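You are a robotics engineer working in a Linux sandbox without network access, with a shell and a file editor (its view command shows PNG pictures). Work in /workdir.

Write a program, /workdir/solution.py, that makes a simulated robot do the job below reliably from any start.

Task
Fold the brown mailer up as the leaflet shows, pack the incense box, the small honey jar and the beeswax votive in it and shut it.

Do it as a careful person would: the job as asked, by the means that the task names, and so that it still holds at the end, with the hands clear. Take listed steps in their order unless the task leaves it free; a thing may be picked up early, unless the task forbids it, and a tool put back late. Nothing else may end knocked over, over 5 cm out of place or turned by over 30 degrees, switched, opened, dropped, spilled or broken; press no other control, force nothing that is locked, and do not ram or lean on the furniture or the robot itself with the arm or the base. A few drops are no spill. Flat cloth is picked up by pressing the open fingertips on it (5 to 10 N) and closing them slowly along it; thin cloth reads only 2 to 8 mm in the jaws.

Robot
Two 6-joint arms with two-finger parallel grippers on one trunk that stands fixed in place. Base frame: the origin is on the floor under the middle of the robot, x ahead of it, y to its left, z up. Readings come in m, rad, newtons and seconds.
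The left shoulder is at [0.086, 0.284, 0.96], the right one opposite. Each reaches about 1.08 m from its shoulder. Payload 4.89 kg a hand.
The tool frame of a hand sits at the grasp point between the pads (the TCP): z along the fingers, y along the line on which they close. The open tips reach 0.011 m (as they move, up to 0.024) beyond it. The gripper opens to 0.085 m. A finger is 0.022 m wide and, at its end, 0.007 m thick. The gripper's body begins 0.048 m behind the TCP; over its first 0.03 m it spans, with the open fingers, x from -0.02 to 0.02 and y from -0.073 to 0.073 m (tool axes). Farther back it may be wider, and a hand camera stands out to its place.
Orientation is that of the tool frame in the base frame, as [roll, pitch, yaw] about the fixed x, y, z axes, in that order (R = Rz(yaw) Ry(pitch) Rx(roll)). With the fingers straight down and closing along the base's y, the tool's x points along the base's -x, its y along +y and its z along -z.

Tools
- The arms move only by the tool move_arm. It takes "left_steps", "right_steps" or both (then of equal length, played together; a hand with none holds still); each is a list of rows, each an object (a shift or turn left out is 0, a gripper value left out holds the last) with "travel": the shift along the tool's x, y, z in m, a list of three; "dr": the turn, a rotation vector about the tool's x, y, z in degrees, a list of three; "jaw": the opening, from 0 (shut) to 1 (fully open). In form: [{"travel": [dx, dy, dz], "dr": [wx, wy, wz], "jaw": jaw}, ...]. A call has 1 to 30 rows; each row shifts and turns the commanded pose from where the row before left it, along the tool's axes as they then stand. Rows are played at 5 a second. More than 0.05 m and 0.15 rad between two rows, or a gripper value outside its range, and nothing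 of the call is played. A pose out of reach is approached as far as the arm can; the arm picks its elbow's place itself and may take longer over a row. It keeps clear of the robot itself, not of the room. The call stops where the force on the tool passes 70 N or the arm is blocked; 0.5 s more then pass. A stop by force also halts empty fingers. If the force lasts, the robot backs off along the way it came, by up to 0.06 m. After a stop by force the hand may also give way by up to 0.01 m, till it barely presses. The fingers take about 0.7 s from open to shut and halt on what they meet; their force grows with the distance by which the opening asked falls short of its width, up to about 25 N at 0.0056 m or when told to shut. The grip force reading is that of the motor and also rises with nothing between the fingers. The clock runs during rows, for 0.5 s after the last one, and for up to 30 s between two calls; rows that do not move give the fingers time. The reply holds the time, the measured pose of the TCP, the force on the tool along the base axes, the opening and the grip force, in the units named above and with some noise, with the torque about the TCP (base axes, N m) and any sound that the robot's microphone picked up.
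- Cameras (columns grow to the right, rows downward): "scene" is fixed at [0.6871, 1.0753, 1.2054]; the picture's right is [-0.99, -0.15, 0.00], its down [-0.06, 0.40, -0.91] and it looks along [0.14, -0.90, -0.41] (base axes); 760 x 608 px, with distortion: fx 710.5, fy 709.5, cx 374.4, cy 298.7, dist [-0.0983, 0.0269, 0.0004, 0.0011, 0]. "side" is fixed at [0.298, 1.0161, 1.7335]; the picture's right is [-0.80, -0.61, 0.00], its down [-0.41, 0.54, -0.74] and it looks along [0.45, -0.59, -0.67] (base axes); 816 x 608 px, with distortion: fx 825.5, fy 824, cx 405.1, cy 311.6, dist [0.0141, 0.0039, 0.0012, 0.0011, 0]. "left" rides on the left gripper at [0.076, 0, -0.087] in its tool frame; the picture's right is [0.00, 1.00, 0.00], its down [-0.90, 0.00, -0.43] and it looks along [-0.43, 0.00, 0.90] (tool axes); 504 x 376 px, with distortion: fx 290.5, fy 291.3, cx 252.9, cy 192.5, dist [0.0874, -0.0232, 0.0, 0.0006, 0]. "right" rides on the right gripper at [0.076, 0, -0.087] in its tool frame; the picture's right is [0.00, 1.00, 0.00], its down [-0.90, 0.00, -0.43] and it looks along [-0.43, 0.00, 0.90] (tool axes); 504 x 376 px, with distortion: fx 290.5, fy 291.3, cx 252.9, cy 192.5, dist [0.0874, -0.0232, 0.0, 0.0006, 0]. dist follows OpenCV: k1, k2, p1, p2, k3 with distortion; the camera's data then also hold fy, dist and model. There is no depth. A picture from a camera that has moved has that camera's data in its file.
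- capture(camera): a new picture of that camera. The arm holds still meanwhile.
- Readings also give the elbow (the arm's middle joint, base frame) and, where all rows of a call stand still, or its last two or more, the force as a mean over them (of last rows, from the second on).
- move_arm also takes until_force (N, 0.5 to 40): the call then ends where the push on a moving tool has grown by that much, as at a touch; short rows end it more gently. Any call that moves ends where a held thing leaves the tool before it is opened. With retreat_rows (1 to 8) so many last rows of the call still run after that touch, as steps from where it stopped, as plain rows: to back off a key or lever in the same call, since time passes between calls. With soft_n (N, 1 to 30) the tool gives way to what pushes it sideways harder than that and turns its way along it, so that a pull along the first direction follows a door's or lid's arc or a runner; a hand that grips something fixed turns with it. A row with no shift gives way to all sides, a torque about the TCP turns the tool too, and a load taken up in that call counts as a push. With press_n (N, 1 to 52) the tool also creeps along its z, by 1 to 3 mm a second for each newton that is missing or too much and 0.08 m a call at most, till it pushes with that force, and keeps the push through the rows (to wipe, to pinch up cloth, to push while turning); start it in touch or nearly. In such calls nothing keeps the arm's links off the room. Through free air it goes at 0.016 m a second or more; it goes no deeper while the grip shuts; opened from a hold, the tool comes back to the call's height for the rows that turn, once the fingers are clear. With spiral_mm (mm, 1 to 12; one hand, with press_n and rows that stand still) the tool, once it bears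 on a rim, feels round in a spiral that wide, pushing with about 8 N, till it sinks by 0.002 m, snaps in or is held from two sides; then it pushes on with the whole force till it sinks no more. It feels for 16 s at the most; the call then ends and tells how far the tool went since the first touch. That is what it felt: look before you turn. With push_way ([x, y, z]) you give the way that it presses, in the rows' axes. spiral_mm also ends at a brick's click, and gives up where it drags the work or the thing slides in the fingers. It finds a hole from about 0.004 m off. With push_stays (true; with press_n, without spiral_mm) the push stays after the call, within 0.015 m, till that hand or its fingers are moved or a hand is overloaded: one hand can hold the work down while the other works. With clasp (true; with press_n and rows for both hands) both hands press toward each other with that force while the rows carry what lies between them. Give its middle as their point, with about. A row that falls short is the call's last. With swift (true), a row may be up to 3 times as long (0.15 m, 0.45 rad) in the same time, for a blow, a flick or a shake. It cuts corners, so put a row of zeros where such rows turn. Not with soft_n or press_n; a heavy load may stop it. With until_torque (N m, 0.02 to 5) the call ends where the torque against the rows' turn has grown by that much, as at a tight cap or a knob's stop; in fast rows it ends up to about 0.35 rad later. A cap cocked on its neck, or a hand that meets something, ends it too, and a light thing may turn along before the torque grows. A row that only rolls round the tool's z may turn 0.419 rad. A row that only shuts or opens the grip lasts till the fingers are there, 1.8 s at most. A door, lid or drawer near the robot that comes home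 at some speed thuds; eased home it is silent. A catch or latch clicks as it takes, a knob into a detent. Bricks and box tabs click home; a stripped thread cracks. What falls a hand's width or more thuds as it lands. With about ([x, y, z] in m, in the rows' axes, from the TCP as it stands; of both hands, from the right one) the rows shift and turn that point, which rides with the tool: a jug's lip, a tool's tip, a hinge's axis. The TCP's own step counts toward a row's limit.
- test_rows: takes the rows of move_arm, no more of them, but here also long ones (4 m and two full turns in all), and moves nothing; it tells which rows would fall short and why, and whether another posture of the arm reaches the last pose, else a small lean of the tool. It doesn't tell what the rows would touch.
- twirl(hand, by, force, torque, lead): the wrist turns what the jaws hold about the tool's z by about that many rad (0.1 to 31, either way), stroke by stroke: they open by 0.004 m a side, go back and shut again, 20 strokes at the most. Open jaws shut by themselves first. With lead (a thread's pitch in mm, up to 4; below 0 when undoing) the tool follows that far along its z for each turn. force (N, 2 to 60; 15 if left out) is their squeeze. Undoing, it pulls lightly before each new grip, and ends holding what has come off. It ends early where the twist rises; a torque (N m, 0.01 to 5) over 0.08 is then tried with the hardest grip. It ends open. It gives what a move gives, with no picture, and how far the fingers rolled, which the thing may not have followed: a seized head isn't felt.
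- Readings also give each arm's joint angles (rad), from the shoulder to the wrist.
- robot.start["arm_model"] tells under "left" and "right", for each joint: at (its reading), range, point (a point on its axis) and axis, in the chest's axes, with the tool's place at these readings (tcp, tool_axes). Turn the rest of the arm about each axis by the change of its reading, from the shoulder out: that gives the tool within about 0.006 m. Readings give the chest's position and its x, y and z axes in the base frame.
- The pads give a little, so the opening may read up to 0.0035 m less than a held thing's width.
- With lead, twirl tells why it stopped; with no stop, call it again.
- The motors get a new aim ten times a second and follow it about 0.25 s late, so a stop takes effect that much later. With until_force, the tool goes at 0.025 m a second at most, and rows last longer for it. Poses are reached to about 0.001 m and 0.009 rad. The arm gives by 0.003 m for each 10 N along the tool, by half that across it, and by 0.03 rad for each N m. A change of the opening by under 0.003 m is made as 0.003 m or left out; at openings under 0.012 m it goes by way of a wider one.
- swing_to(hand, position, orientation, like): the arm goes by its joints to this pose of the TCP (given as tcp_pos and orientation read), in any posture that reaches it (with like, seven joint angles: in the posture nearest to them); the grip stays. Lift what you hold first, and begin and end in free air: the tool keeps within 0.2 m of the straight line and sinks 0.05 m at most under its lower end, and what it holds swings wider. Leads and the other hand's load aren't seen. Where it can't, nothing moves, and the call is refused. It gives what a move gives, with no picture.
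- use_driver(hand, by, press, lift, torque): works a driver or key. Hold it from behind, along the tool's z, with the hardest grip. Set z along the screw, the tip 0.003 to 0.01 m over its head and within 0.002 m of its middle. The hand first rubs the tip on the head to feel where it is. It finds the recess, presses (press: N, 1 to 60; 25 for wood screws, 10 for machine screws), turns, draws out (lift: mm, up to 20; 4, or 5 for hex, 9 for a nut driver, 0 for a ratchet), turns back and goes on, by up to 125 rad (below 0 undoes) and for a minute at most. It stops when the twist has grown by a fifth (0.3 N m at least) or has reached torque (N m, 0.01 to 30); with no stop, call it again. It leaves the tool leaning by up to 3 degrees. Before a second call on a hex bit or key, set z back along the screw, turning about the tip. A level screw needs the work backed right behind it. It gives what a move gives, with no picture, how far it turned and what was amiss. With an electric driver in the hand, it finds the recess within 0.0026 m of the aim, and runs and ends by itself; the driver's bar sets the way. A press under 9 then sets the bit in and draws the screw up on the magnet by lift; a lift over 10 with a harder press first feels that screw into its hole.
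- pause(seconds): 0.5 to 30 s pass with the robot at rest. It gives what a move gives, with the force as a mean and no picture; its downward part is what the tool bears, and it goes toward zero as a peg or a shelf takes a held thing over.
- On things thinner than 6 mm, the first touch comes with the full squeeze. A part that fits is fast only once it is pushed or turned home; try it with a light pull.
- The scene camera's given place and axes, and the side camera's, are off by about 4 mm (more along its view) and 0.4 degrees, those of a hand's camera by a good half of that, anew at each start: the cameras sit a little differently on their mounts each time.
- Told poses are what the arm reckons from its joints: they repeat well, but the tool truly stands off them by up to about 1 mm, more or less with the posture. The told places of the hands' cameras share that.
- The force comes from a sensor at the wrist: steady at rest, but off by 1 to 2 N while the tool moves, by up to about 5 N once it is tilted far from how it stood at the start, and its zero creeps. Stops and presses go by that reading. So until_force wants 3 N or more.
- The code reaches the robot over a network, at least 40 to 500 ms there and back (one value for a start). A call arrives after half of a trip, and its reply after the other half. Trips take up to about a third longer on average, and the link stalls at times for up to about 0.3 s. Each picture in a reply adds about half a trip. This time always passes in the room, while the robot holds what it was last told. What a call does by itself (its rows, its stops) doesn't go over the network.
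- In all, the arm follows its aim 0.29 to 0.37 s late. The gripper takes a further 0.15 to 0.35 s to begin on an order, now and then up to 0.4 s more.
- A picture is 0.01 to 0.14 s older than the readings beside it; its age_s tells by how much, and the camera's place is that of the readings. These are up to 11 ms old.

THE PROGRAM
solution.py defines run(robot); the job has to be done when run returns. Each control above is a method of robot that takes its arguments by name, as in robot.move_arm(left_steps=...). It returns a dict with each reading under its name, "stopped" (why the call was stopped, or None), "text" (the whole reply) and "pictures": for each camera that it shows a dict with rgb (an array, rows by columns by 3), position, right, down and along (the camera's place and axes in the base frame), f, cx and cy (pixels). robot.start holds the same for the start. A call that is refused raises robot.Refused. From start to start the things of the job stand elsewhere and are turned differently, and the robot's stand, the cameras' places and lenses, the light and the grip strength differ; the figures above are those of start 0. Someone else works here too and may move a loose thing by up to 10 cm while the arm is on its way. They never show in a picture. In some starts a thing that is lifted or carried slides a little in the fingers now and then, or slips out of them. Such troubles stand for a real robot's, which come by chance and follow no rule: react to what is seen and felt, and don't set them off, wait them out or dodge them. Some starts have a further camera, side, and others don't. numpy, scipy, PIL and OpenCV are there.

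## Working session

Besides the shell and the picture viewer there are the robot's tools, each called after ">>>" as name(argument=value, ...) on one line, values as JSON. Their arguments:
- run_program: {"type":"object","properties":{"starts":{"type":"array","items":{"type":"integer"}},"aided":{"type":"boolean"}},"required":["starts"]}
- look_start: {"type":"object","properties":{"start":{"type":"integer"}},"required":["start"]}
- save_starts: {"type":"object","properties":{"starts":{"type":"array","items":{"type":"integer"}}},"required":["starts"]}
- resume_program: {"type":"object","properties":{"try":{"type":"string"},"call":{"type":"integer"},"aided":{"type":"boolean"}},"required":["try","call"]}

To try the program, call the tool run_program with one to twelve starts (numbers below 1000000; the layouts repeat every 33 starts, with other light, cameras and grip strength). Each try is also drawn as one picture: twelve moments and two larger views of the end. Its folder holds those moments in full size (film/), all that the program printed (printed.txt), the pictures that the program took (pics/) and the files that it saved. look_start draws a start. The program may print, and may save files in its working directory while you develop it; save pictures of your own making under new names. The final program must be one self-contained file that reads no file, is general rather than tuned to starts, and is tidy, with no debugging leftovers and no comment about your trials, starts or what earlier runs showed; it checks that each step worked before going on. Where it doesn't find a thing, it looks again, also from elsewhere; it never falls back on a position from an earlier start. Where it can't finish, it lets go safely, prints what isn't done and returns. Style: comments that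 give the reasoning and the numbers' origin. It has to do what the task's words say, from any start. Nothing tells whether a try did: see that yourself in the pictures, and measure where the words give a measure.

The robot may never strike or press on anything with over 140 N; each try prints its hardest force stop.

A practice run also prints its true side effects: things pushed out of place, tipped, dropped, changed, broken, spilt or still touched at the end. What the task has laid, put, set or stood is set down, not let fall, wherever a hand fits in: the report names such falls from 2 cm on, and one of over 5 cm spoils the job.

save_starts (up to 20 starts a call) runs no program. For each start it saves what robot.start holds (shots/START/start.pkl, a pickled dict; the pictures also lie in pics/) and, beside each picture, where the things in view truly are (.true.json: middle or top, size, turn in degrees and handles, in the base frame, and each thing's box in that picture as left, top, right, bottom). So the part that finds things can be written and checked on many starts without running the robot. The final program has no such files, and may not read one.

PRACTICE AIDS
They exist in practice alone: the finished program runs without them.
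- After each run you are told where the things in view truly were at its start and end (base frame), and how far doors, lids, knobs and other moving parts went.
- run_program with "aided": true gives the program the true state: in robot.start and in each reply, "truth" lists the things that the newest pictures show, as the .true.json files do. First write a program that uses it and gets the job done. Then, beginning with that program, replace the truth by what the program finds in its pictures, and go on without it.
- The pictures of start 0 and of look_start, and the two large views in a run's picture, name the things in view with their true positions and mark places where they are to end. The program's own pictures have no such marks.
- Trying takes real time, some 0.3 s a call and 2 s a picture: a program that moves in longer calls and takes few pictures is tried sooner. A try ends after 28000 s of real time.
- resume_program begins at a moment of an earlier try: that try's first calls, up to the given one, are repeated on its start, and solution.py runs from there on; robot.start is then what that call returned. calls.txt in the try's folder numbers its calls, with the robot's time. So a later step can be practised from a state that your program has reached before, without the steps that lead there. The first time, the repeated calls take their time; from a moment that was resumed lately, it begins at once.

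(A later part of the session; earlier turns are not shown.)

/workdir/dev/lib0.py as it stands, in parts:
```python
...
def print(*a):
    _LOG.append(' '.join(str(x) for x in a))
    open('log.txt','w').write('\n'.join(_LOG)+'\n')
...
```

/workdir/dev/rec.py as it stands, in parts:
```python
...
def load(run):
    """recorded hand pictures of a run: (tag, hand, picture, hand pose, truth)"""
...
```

View /workdir/tmp/c116.png

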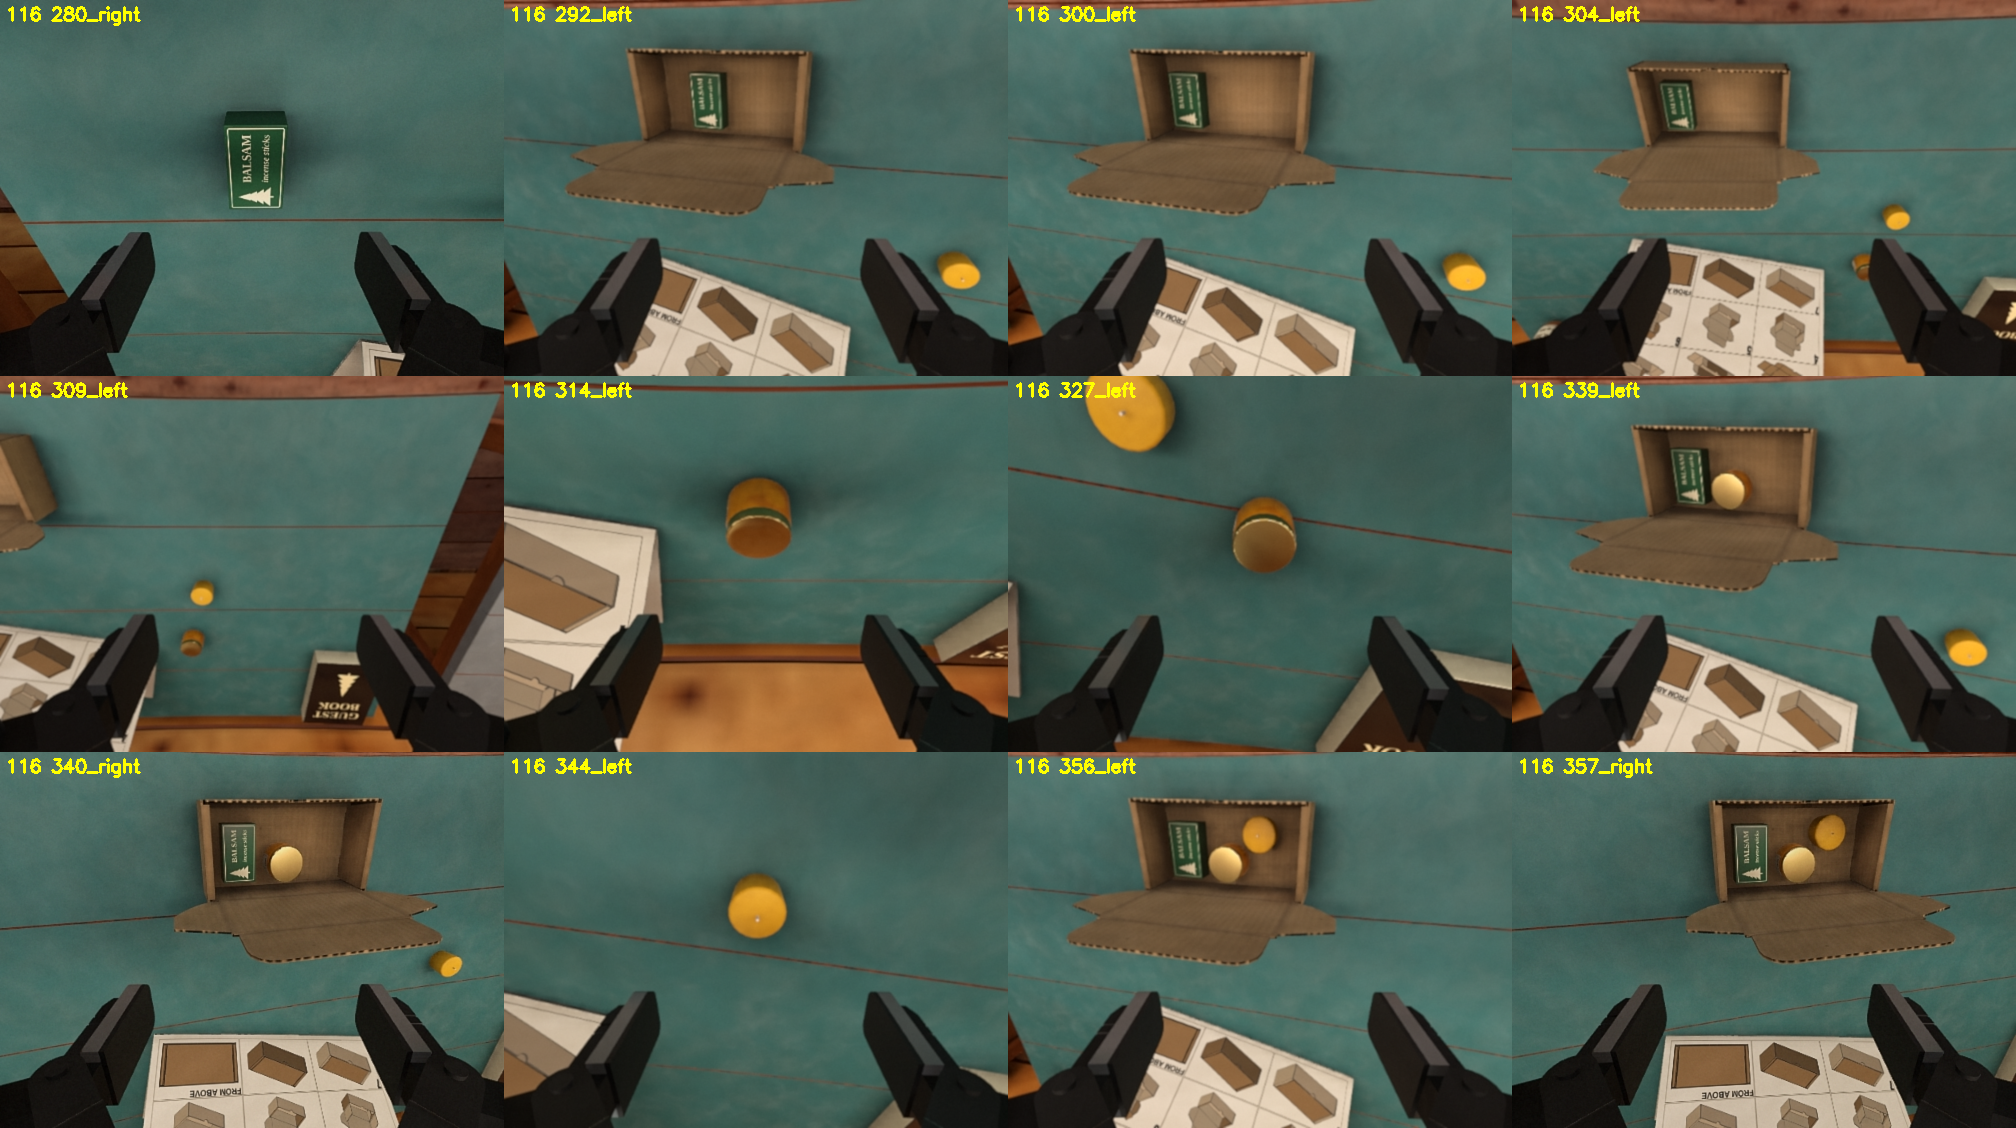

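View /workdir/tmp/c118.png

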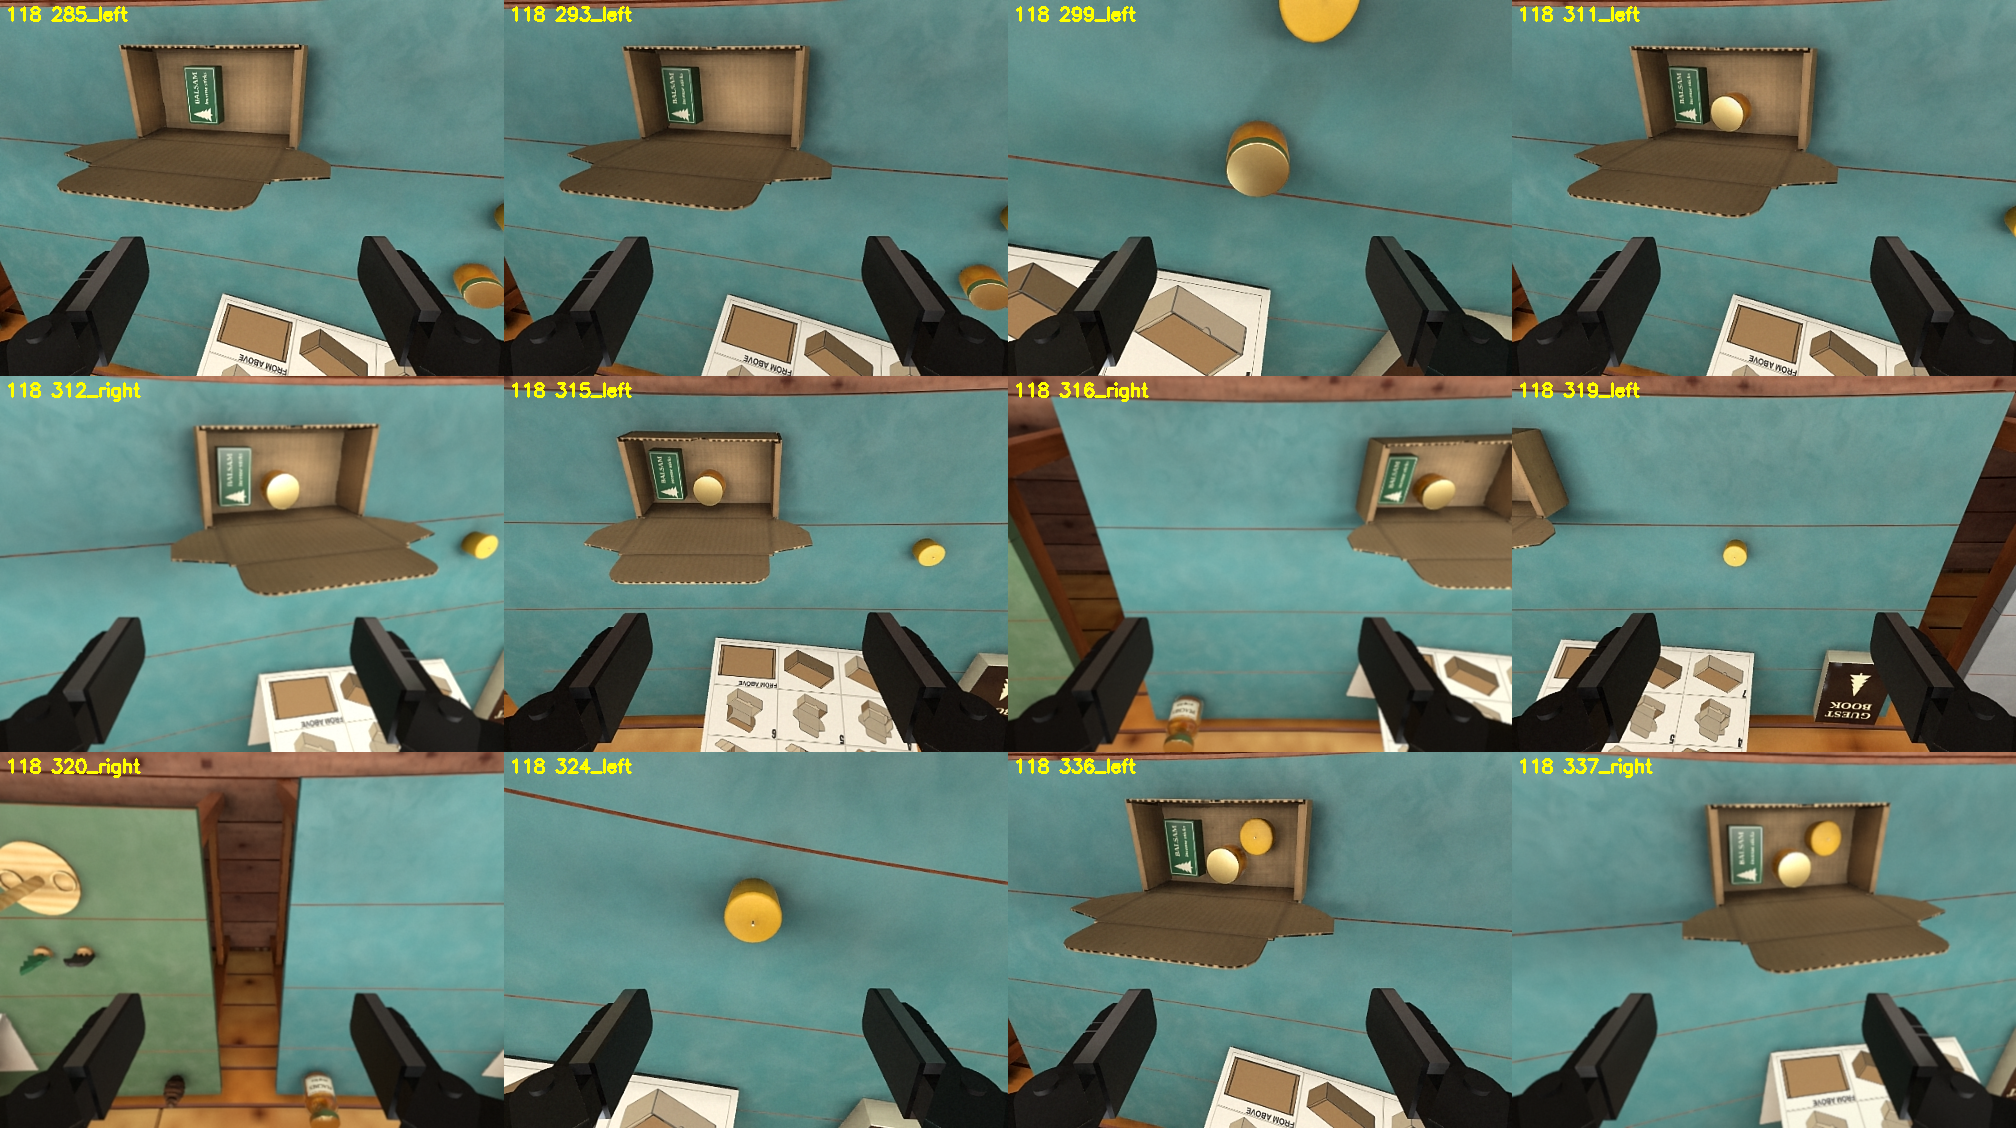

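View /workdir/tmp/c121.png

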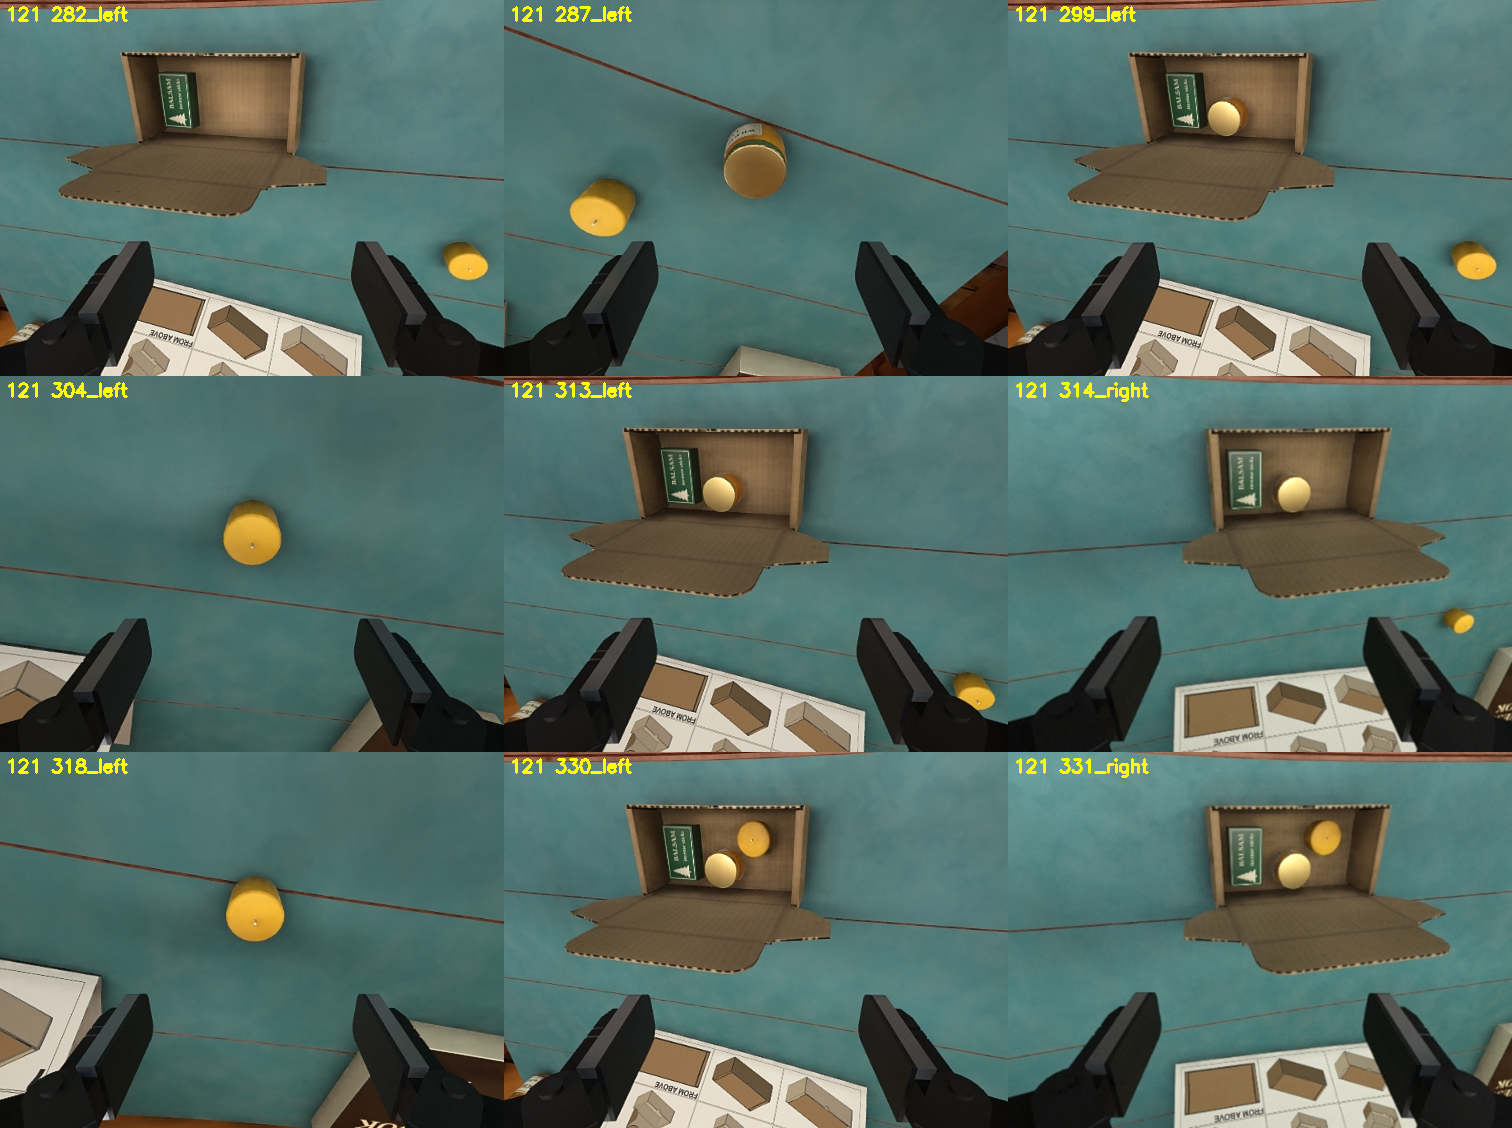

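```bash
cd /workdir && sed -n 1173,1445p solution.py
```

```text
    def plan_grasp(self, name, hand, packing=False):
        """The best way for that hand to take a thing, or None; to pack, only one lean and width will do."""
        foot, yaw, width = self.foot(name), self.goods[name]["yaw"], GOODS[name].width
        ways = [(toward, width) for toward in range(0, 360, 10)]
        if name == INCENSE:
            ways = [(yaw, width), (yaw + 180, width)]
            ways += [] if packing else [(yaw + 90, INCENSE_LENGTH), (yaw - 90, INCENSE_LENGTH)]
        if self.in_tray(name):
            # The hand fits into the tray only with its knuckles about along it.
            ways = [way for way in ways if abs(wrap(way[0] - self.place.yaw + 90)) < 35]
        options = []
        for (toward, width), lean, spare in product(ways, [PACKING_LEAN] if packing else [10, 20, 30, 38], (28, 9)):
            p, R = grasp_pose(name, foot, toward, lean, width)
            # It has to reach a little lower, the lift, and the spot for the close look.
            if not all(reachable(hand, p + d, R) for d in (-Z * 5, R[:, 2] * 8 + Z * 55, R[:, 2] * -80 + Z * 20)):
                continue
            gap, (_, _, elbow, _, _, roll) = min(width + spare, OPEN), joints_for(hand, p, R)
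            stages = [(gap, back) for back in (80, 45, 20, 0)] + [((gap + width) / 2, 0), (width, 0)]
            outline = np.vstack([hand_outline(g) @ R.T + p - R[:, 2] * back for g, back in stages])
            clear = self.clearance(outline, name).min()
            if clear > 1 and abs(roll) < 2.6:
                # Best is an upright hand with 18 mm of room, the wrist mid-range, the elbow bent and the jaws well open.
                cost = (lean / 12 + max(18 - clear, 0) / 4 + abs(roll) + max(0.8 - elbow, 0) * 4
                        + (width == INCENSE_LENGTH) * 1.5 + (spare < 20) * 3)
                options.append((cost, Grasp(hand, wrap(toward), lean, width, gap)))
        return min(options)[1] if options else None

    def grasp(self, name, plan):
        """Look at the thing from close by and take it; False if it isn't where the plan had it."""
        arms, (hand, toward, lean, width, gap), was = self.arms, plan, self.goods[name]
        p, R = grasp_pose(name, self.foot(name), toward, lean, width)
        self.aside(other(hand))
        self.travel({hand: (p - R[:, 2] * 80 + Z * 20, R, gap if self.in_tray(name) else OPEN)})
        # From here the front wall hides part of what is in the tray, which has just been seen from above anyway.
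        if not self.in_tray(name):
            near = [np.arange(-150, 151, 3) + was[k] for k in "xy"]
            now = find_goods(self.glance(hand), self.mailer, self.goods, *near).get(name)
            if now is None or now["merit"] < 0.4:
                # Glare or the hand's shadow may spoil this picture every time, so two looks from above overrule it.
                if not was.get("seen twice"):
                    raise Trouble(f"the {name} isn't where it was")
                now = was
            self.goods[name], turned = now, wrap(2 * (now["yaw"] - was["yaw"])) / 2 * (name == INCENSE)
            # Within the first sighting's error the plan's room still holds; beyond it, the thing has been moved.
            if apart(now, was) > 9 or abs(turned) > 8:
                return False
            p, R = grasp_pose(name, self.foot(name), toward + turned, lean, width)
        # The last 55 mm go by feel, as the thing may have been moved under a finger meanwhile.
        arms.move({hand: [(p - R[:, 2] * back, R, gap) for back in (70, 55, 55)]})
        if arms.go(hand, p, step=5, until_force=6):
            arms.rest(hand, width - SQUEEZE)
            if arms.holds(hand, width):
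                return True
            arms.rest(hand, gap)
        raise Trouble(f"the {name} didn't come between the fingers")

    def carry(self, name, plan, way, toward):
        """Take the held thing's foot through the points of `way`, stand it on the last and let go."""
        arms, hand = self.arms, plan.hand
        p, R = grasp_pose(name, way[-1], toward, plan.lean, plan.width)
        start, R0 = arms.goal[hand]
        path = [(start + way[0] - self.foot(name), R0), *((p + point - way[-1], R) for point in way[1:-1])]
        try:
            arms.move({hand: path}, step=30, carrying=True)
            if not arms.holds(hand, plan.width):
                raise Slip(f"the {name} left the fingers")
            # It may have slid down in the fingers, by less than their 15 mm of hold, so it is set down by feel.
            if arms.go(hand, p + Z * 12, step=5, until_force=6, carrying=True):
                arms.go(hand, p - Z * 8, step=1.5, until_force=3, carrying=True)
            if arms.pose(hand)[0][2] > p[2] + 14:
                raise Trouble(f"the {name} met something on the way down")
            self.goods[name].update(x=way[-1][0], y=way[-1][1], yaw=toward + 90 * (plan.width == INCENSE_LENGTH))
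        except Slip:
            raise
        except Trouble:
            # Still held, it goes back the way it came and is stood where it was.
            reached = np.argmin([np.linalg.norm(point - arms.pose(hand)[0]) for point, _ in path])
            with suppress(Trouble):
                arms.move({hand: path[reached::-1]}, step=30)
            arms.go(hand, np.r_[arms.goal[hand][0][:2], start[2] - 8], step=2.5, until_force=4)
            raise
        finally:
            # There is little room in the tray, so the jaws open just enough.
            arms.rest(hand, plan.width + 7)
            self.lift(hand, by=50)

    def carrying_height(self, name, way):
        """A thing that slips should have little way to fall, so it stays low unless the hand has to pass another."""
        crowded = any(distance_to_path(self.foot(n), way) < 115 and not self.in_tray(n) for n in GOODS if n != name)
        return Z * (14 + crowded * GOODS[JAR].height)

    def slide(self, name, to):
        """Draw a thing that can't be gripped where it stands by the fingertips on its top; False if there is no way to."""
        top, by = self.foot(name) + Z * GOODS[name].height, to - self.foot(name)
        options = []
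        for hand, toward, lean in product(HANDS, range(0, 360, 15), (10, 30, 48)):
            R = leaning(heading(toward), lean)
            way = [touching(top + by * k, R, -Z) for k in (0, 0.5, 1)]
            if all(reachable(hand, p + Z * up, R) for p in way for up in (-8, 10)):
                outline = [hand_outline(0) @ R.T + p + Z * up for p in way for up in (0, 30, 60)]
                clear = self.clearance(outline, name).min()
                if clear > 2 and abs(joints_for(hand, way[0], R)[5]) < 2.6:
                    cost = lean / 12 + max(18 - clear, 0) / 4 + (hand != self.hand_for(top)) * 9
                    options.append((cost, hand, toward, lean))
        if not options:
            return False
        _, hand, toward, lean = min(options)
        R = leaning(heading(toward), lean)
        self.aside(*HANDS)
        self.drag({hand: [(top, R), (top + by, R)]}, 6)
        self.find_again(name)
        return True

    # ------------------------------------------------------------ making room
    def parking_spots(self, name, keep_off):
        """Bare spots of table, nearest first, from which the thing can be packed; keep_off(points) rules others out."""
        views, radius = self.views if len(self.views) == 4 else next(self.surveys()), radius_of(name)
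        spots = grid(np.arange(self.edge + 70, 1000, 15), np.arange(-750, 750, 15), self.table).reshape(-1, 3)
        # The fingers need 22 mm beside it, and the knuckles 55 from the other goods.
        ring = np.array([heading(t) * r for t in range(0, 360, 30) for r in (radius / 2, radius + 22)])
        bare = carve(views, spots[:, None] + ring, lambda v: ~v.table).mean(1) < -0.9
        spots = spots[bare & ~keep_off(spots) & (self.clearance(spots, name) > radius + 55)]
        spots = spots[np.argsort(np.linalg.norm(spots - self.foot(name), axis=1) + 0.5 * spots[:, 0])]
        return [spot for spot in spots
                if reachable(self.hand_for(spot), *grasp_pose(name, spot + [25, 0, 60], 180, PACKING_LEAN, 45))]

    def park(self, name, keep_off):
        """One go at bringing the thing to a free spot: carried if it can be, else slid up to 90 mm toward one."""
        foot, spots = self.foot(name), self.parking_spots(name, keep_off)
        plans = {h: self.plan_grasp(name, h) for h in HANDS}
        for spot in spots:
            if plan := plans[self.hand_for(spot)]:
                # The incense box is left end on to the robot, ready to pack, whichever way it is held.
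                toward = 90 * SIGN[plan.hand] if plan.width == INCENSE_LENGTH else 180
                low = self.carrying_height(name, [foot, spot])
                passing = self.clearance(np.linspace(foot, spot, 30) + low, name)
                if (reachable(plan.hand, *grasp_pose(name, spot + Z * 55, toward, plan.lean, plan.width))
                        and passing.min() > min(passing[0] - 3, 60 - low[2])):
                    if self.grasp(name, plan):
                        self.carry(name, plan, [self.foot(name) + low, spot + low, spot], toward)
                    return
        for spot in spots:
            to = foot + unit(spot - foot) * min(np.linalg.norm(spot - foot), 90)
            passing = self.clearance(np.linspace(foot, to, 10), name)
            if passing.min() > min(passing[0] - 3, radius_of(name) + 5) and self.slide(name, to):
                return
        raise Trouble(f"the {name} can't be brought to a free spot")

    def swept(self, points, radius):
        """Which points the blank comes nearer to than that, as it slides to the lane and is turned and worked there."""
        lane = [(self.edge + TURNING_DEPTH - 30, self.lane), (self.edge + LAID_DEPTH, self.lane)]
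        near = distance_to_path(points, lane) < SWEEP + radius
        if self.lid_is_up:
            return near
        outline = corners_of(mailer_shape(self.mailer))[::3, :2]
        by = np.array([self.edge + TURNING_DEPTH, self.lane]) - self.place.at(PIVOT)[:2]
        return near | (distance_to_path(np.asarray(points)[..., None, :2] - outline, [(0, 0), by]).min(-1) < radius)

    def clear_room(self):
        """Move aside those goods that stand, or have been put meanwhile, where the blank and the hands have to go."""
        for name, seen in self.goods_in_view(self.goods).items():
            if seen["merit"] > 0.5 and 15 < apart(seen, self.goods[name]) < 130:
                self.goods[name] = seen
        for _ in range(12):
            names = [n for n in GOODS if self.swept(self.foot(n), radius_of(n) + 12)]
            if not names:
                return
            # The nearest goes first, as the hand leans over it to reach the others. The new spot has a wider margin.
            name = min(names, key=lambda n: self.goods[n]["x"])
            if not self.attempt(self.park, name, lambda spots: self.swept(spots, radius_of(name) + 30)):
                self.find_again(name)
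        raise Trouble(f"the goods couldn't be moved out of the way: {self.trouble}")

    # ------------------------------------------------------------ packing
    def slot(self, name):
        """Where in the tray the thing is to stand: staggered, so that the fingers fit beside those that are there."""
        x = {n: self.place.local(self.foot(n))[0] for n in GOODS}
        # The tray is filled toward the votive's side, so that this last one isn't carried over the others.
        side = np.copysign(1, -x[INCENSE] if self.in_tray(INCENSE) else x[VOTIVE])
        slots = {INCENSE: (-62, 4), JAR: (0, 20), VOTIVE: (41, -17)}
        if self.in_tray(JAR) and side * x[JAR] > 36:
            # Slipped into the votive's end, the jar is too near the wall to grip again, so the two change places.
            slots.update({JAR: (62, 0), VOTIVE: (0, 20)})
        return np.array([side * slots[name][0], slots[name][1], CARD])

    def stowed(self, name):
        """Whether the thing stands in the tray clear of where the wings and the flap go down, the long box across it."""
        x, y, _ = self.place.local(corners_of(good_shape(name)(self.goods[name]))).T
        return self.in_tray(name) and abs(x).max() < WING_HINGE - CARD and y.min() > 7 - HALF_WIDTH and np.ptp(x) < 56

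    def packed(self, name):
        """Whether the thing is stowed and leaves room for the fingers that bring the next; none comes after the votive."""
        here, slot = self.place.local(self.foot(name)), self.slot(name)
        roomy = abs(here[0]) > abs(slot[0]) - 6 if slot[0] else np.linalg.norm(here - slot) < 10
        return self.stowed(name) and (roomy or name == VOTIVE)

    def push_to_end(self, hand, here, x):
        """The knuckles don't fit beside the end wall, so shut fingers push a thing the rest of the way there."""
        R, y = leaning(-Y, PACKING_LEAN), np.clip(here[1], -20, 20)
        # The fingers touch it when 31 mm from its middle. They come down 8 mm farther off and push 12 mm above the table.
        way = ((here[0], 39, 60), (here[0], 39, 12), (x, 31, 12), (x, 38, 12), (x, 38, 70))
        poses = self.place.path([(np.array([middle - np.sign(x) * behind, y, z]) - R[:, 2] * tip_reach(0), R, 0.0)
                                 for middle, behind, z in way])
        self.aside(other(hand))
        self.travel({hand: poses[0]})
        self.arms.move({hand: poses[1:3]}, step=6, until_force=6)
        self.arms.move({hand: poses[3:]}, step=15)
        self.look()

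    def pack(self, name):
        """One go at bringing the thing to its slot."""
        place, inside, hand = self.place, self.in_tray(name), self.hand_for(self.foot(name))
        here, slot = place.local(self.foot(name)), self.slot(name)
        if self.stowed(name) and slot[0]:
            return self.push_to_end(hand, here, slot[0])
        plan = self.plan_grasp(name, hand, packing=True)
        if inside and not plan:
            raise Trouble(f"the {name} can't be gripped where it lies in the tray")
        if not plan or not inside and abs(here[0]) < 200:
            # Too far off, or too near the tray for the hand to pass the wing: it is first stood where it is easy to take.
            self.park(name, lambda spots: abs(spots[:, 1] - self.lane) < 260)
        elif self.grasp(name, plan):
            # The flat box is held so low that the knuckles are inside the tray, which they fit only near its middle.
            foot, slot = self.foot(name), place.at([np.clip(slot[0], -25, 25), *slot[1:]] if name == INCENSE else slot)
            if inside:
                way = [foot + Z * 14, slot + Z * 14, slot]
            else:
                # The hand passes the upright lid's wing on its outside, rises there and crosses the side wall.
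                wide, over = self.side_of(hand) * 245, Z * (WALL + 20)
                way = [foot, place.at([wide, here[1], 0]) if abs(here[0]) < 245 else foot, place.at([wide, 0, 0])]
                way = [*(np.array(way) + self.carrying_height(name, way)), way[-1] + Z * CARD + over, slot + over, slot]
            self.carry(name, plan, way, place.yaw - 90)
            self.find_again(name)

    def pack_all(self):
        """Go on till the latest look shows all three in their slots."""
        for _ in range(20):
            self.goods.update({name: seen for name, seen in self.goods_in_view(self.goods).items() if self.in_tray(name)})
            name = next((n for n in GOODS if not self.packed(n)), None)
            if name is None:
                return
            if not self.attempt(self.pack, name):
                self.find_again(name)
        raise Trouble(f"the {name} couldn't be packed: {self.trouble}")


# ---------------------------------------------------------------- folding
# How far onto the table the base's middle lies once the front faces the robot. For folding, so that a finger gets under
# the front wall and under the side walls' front edges; for packing and shutting, so that the box stands well on it.
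FOLDING_DEPTH, PACKING_DEPTH = 25.0, 102.0


class Job(Packer):
    def lay_lid_forward(self):
        """Bring the flat blank to the lane and turn its lid out over the table's edge."""
        def way():
            start, turn = self.place.at(PIVOT + Z * CARD), wrap(90 - self.mailer["yaw"])
            depth = LAID_DEPTH if abs(turn) < 50 else TURNING_DEPTH
            return start, np.array([self.edge + depth, self.lane, start[2]]), turn

        def near(x, y, yaw):
            start, to, turn = way()
            return all(abs(np.r_[(to - start)[:2], turn]) < (x, y, yaw))

        # At 14 N the fingertips' rubber holds the card better than the table does. They still creep on it, by a tenth
        # of a straight way and a fifth of a turn, so the strokes are that much longer.
        def bring():
            start, to, _ = way()
            hand = self.hand_for(start) if abs(start[1] - self.lane) > 45 else self.hands[0]
            felt = self.drag({hand: [(start, DOWN), (start + (to - start) * 1.12, DOWN)]}, 14)
            self.mailer.update(x=self.mailer["x"] + to[0] - start[0], y=self.mailer["y"] + to[1] - start[1], z=felt - CARD)

        def swivel():
```

```bash
cd /workdir && python - <<'E'
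import json,numpy as np
for s,ns in ((121,('304_left','318_left')),(116,('314_left','327_left'))):
    for n in ns:
        d=json.load(open(f'runs/058_start{s}/pics/{n}.json'))
        p=np.array(d['position']);a=np.array(d['along']);t=(0.79-p[2])/a[2]
        print(s,n,np.round(p,3),np.round(a,2),'axis hits',np.round(p+t*a,3))
E
ls runs/058_start121/film; sed -n 240,285p runs/058_start121/calls.txt | awk '{d=$2-p;p=$2;printf "%s %s +%.1f %s\n",$1,$2,d,$4}' | tail -44
```

```text
121 304_left [0.793 0.411 0.952] [ 0.57  0.1  -0.82] axis hits [0.906 0.43  0.79 ]
121 318_left [0.883 0.436 0.951] [ 0.57  0.1  -0.81] axis hits [0.996 0.457 0.79 ]
116 314_left [0.898 0.387 0.909] [ 0.83  0.   -0.56] axis hits [1.071 0.388 0.79 ]
116 327_left [0.877 0.493 0.954] [ 0.57  0.09 -0.81] axis hits [0.993 0.512 0.79 ]
00_0s.png
01_34s.png
02_63s.png
03_104s.png
04_131s.png
05_192s.png
06_243s.png
07_344s.png
08_429s.png
09_595s.png
10_695s.png
11_802s.png
242 544.9 +1.1 move_arm
243 545.1 +0.2 capture
244 546.8 +1.7 move_arm
245 549.9 +3.1 move_arm
246 552.2 +2.3 move_arm
247 557.9 +5.7 move_arm
248 561.6 +3.7 move_arm
249 564.5 +2.9 move_arm
250 566.6 +2.1 move_arm
251 568.1 +1.5 move_arm
252 572.2 +4.1 move_arm
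253 573.3 +1.1 move_arm
254 573.5 +0.2 capture
255 573.8 +0.3 capture
256 578.7 +4.9 move_arm
257 582.2 +3.5 move_arm
258 583.3 +1.1 move_arm
259 583.6 +0.3 capture
260 585.2 +1.6 move_arm
261 588.3 +3.1 move_arm
262 590.6 +2.3 move_arm
263 592.9 +2.3 move_arm
264 594.8 +1.9 move_arm
265 598.9 +4.1 move_arm
266 600.0 +1.1 move_arm
267 600.2 +0.2 capture
268 600.5 +0.3 capture
269 604.5 +4.0 move_arm
270 608.4 +3.9 move_arm
271 609.5 +1.1 move_arm
272 609.7 +0.2 capture
273 611.3 +1.6 move_arm
274 614.5 +3.2 move_arm
275 616.9 +2.4 move_arm
276 622.7 +5.8 move_arm
277 626.4 +3.7 move_arm
278 629.2 +2.8 move_arm
279 631.4 +2.2 move_arm
280 632.8 +1.4 move_arm
281 637.0 +4.2 move_arm
282 638.1 +1.1 move_arm
283 638.3 +0.2 capture
284 638.6 +0.3 capture
285 642.5 +3.9 move_arm
```

View /workdir/runs/058_start121/film/09_595s.png

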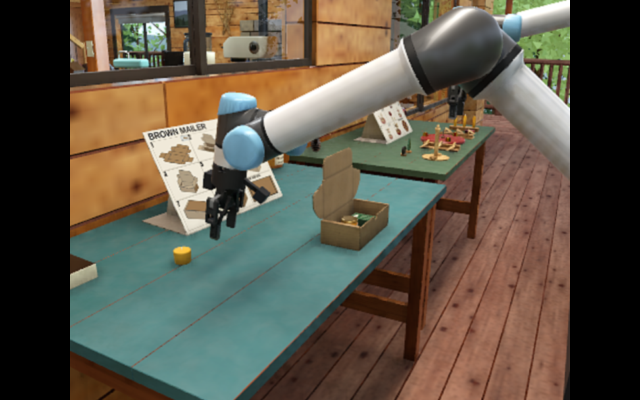

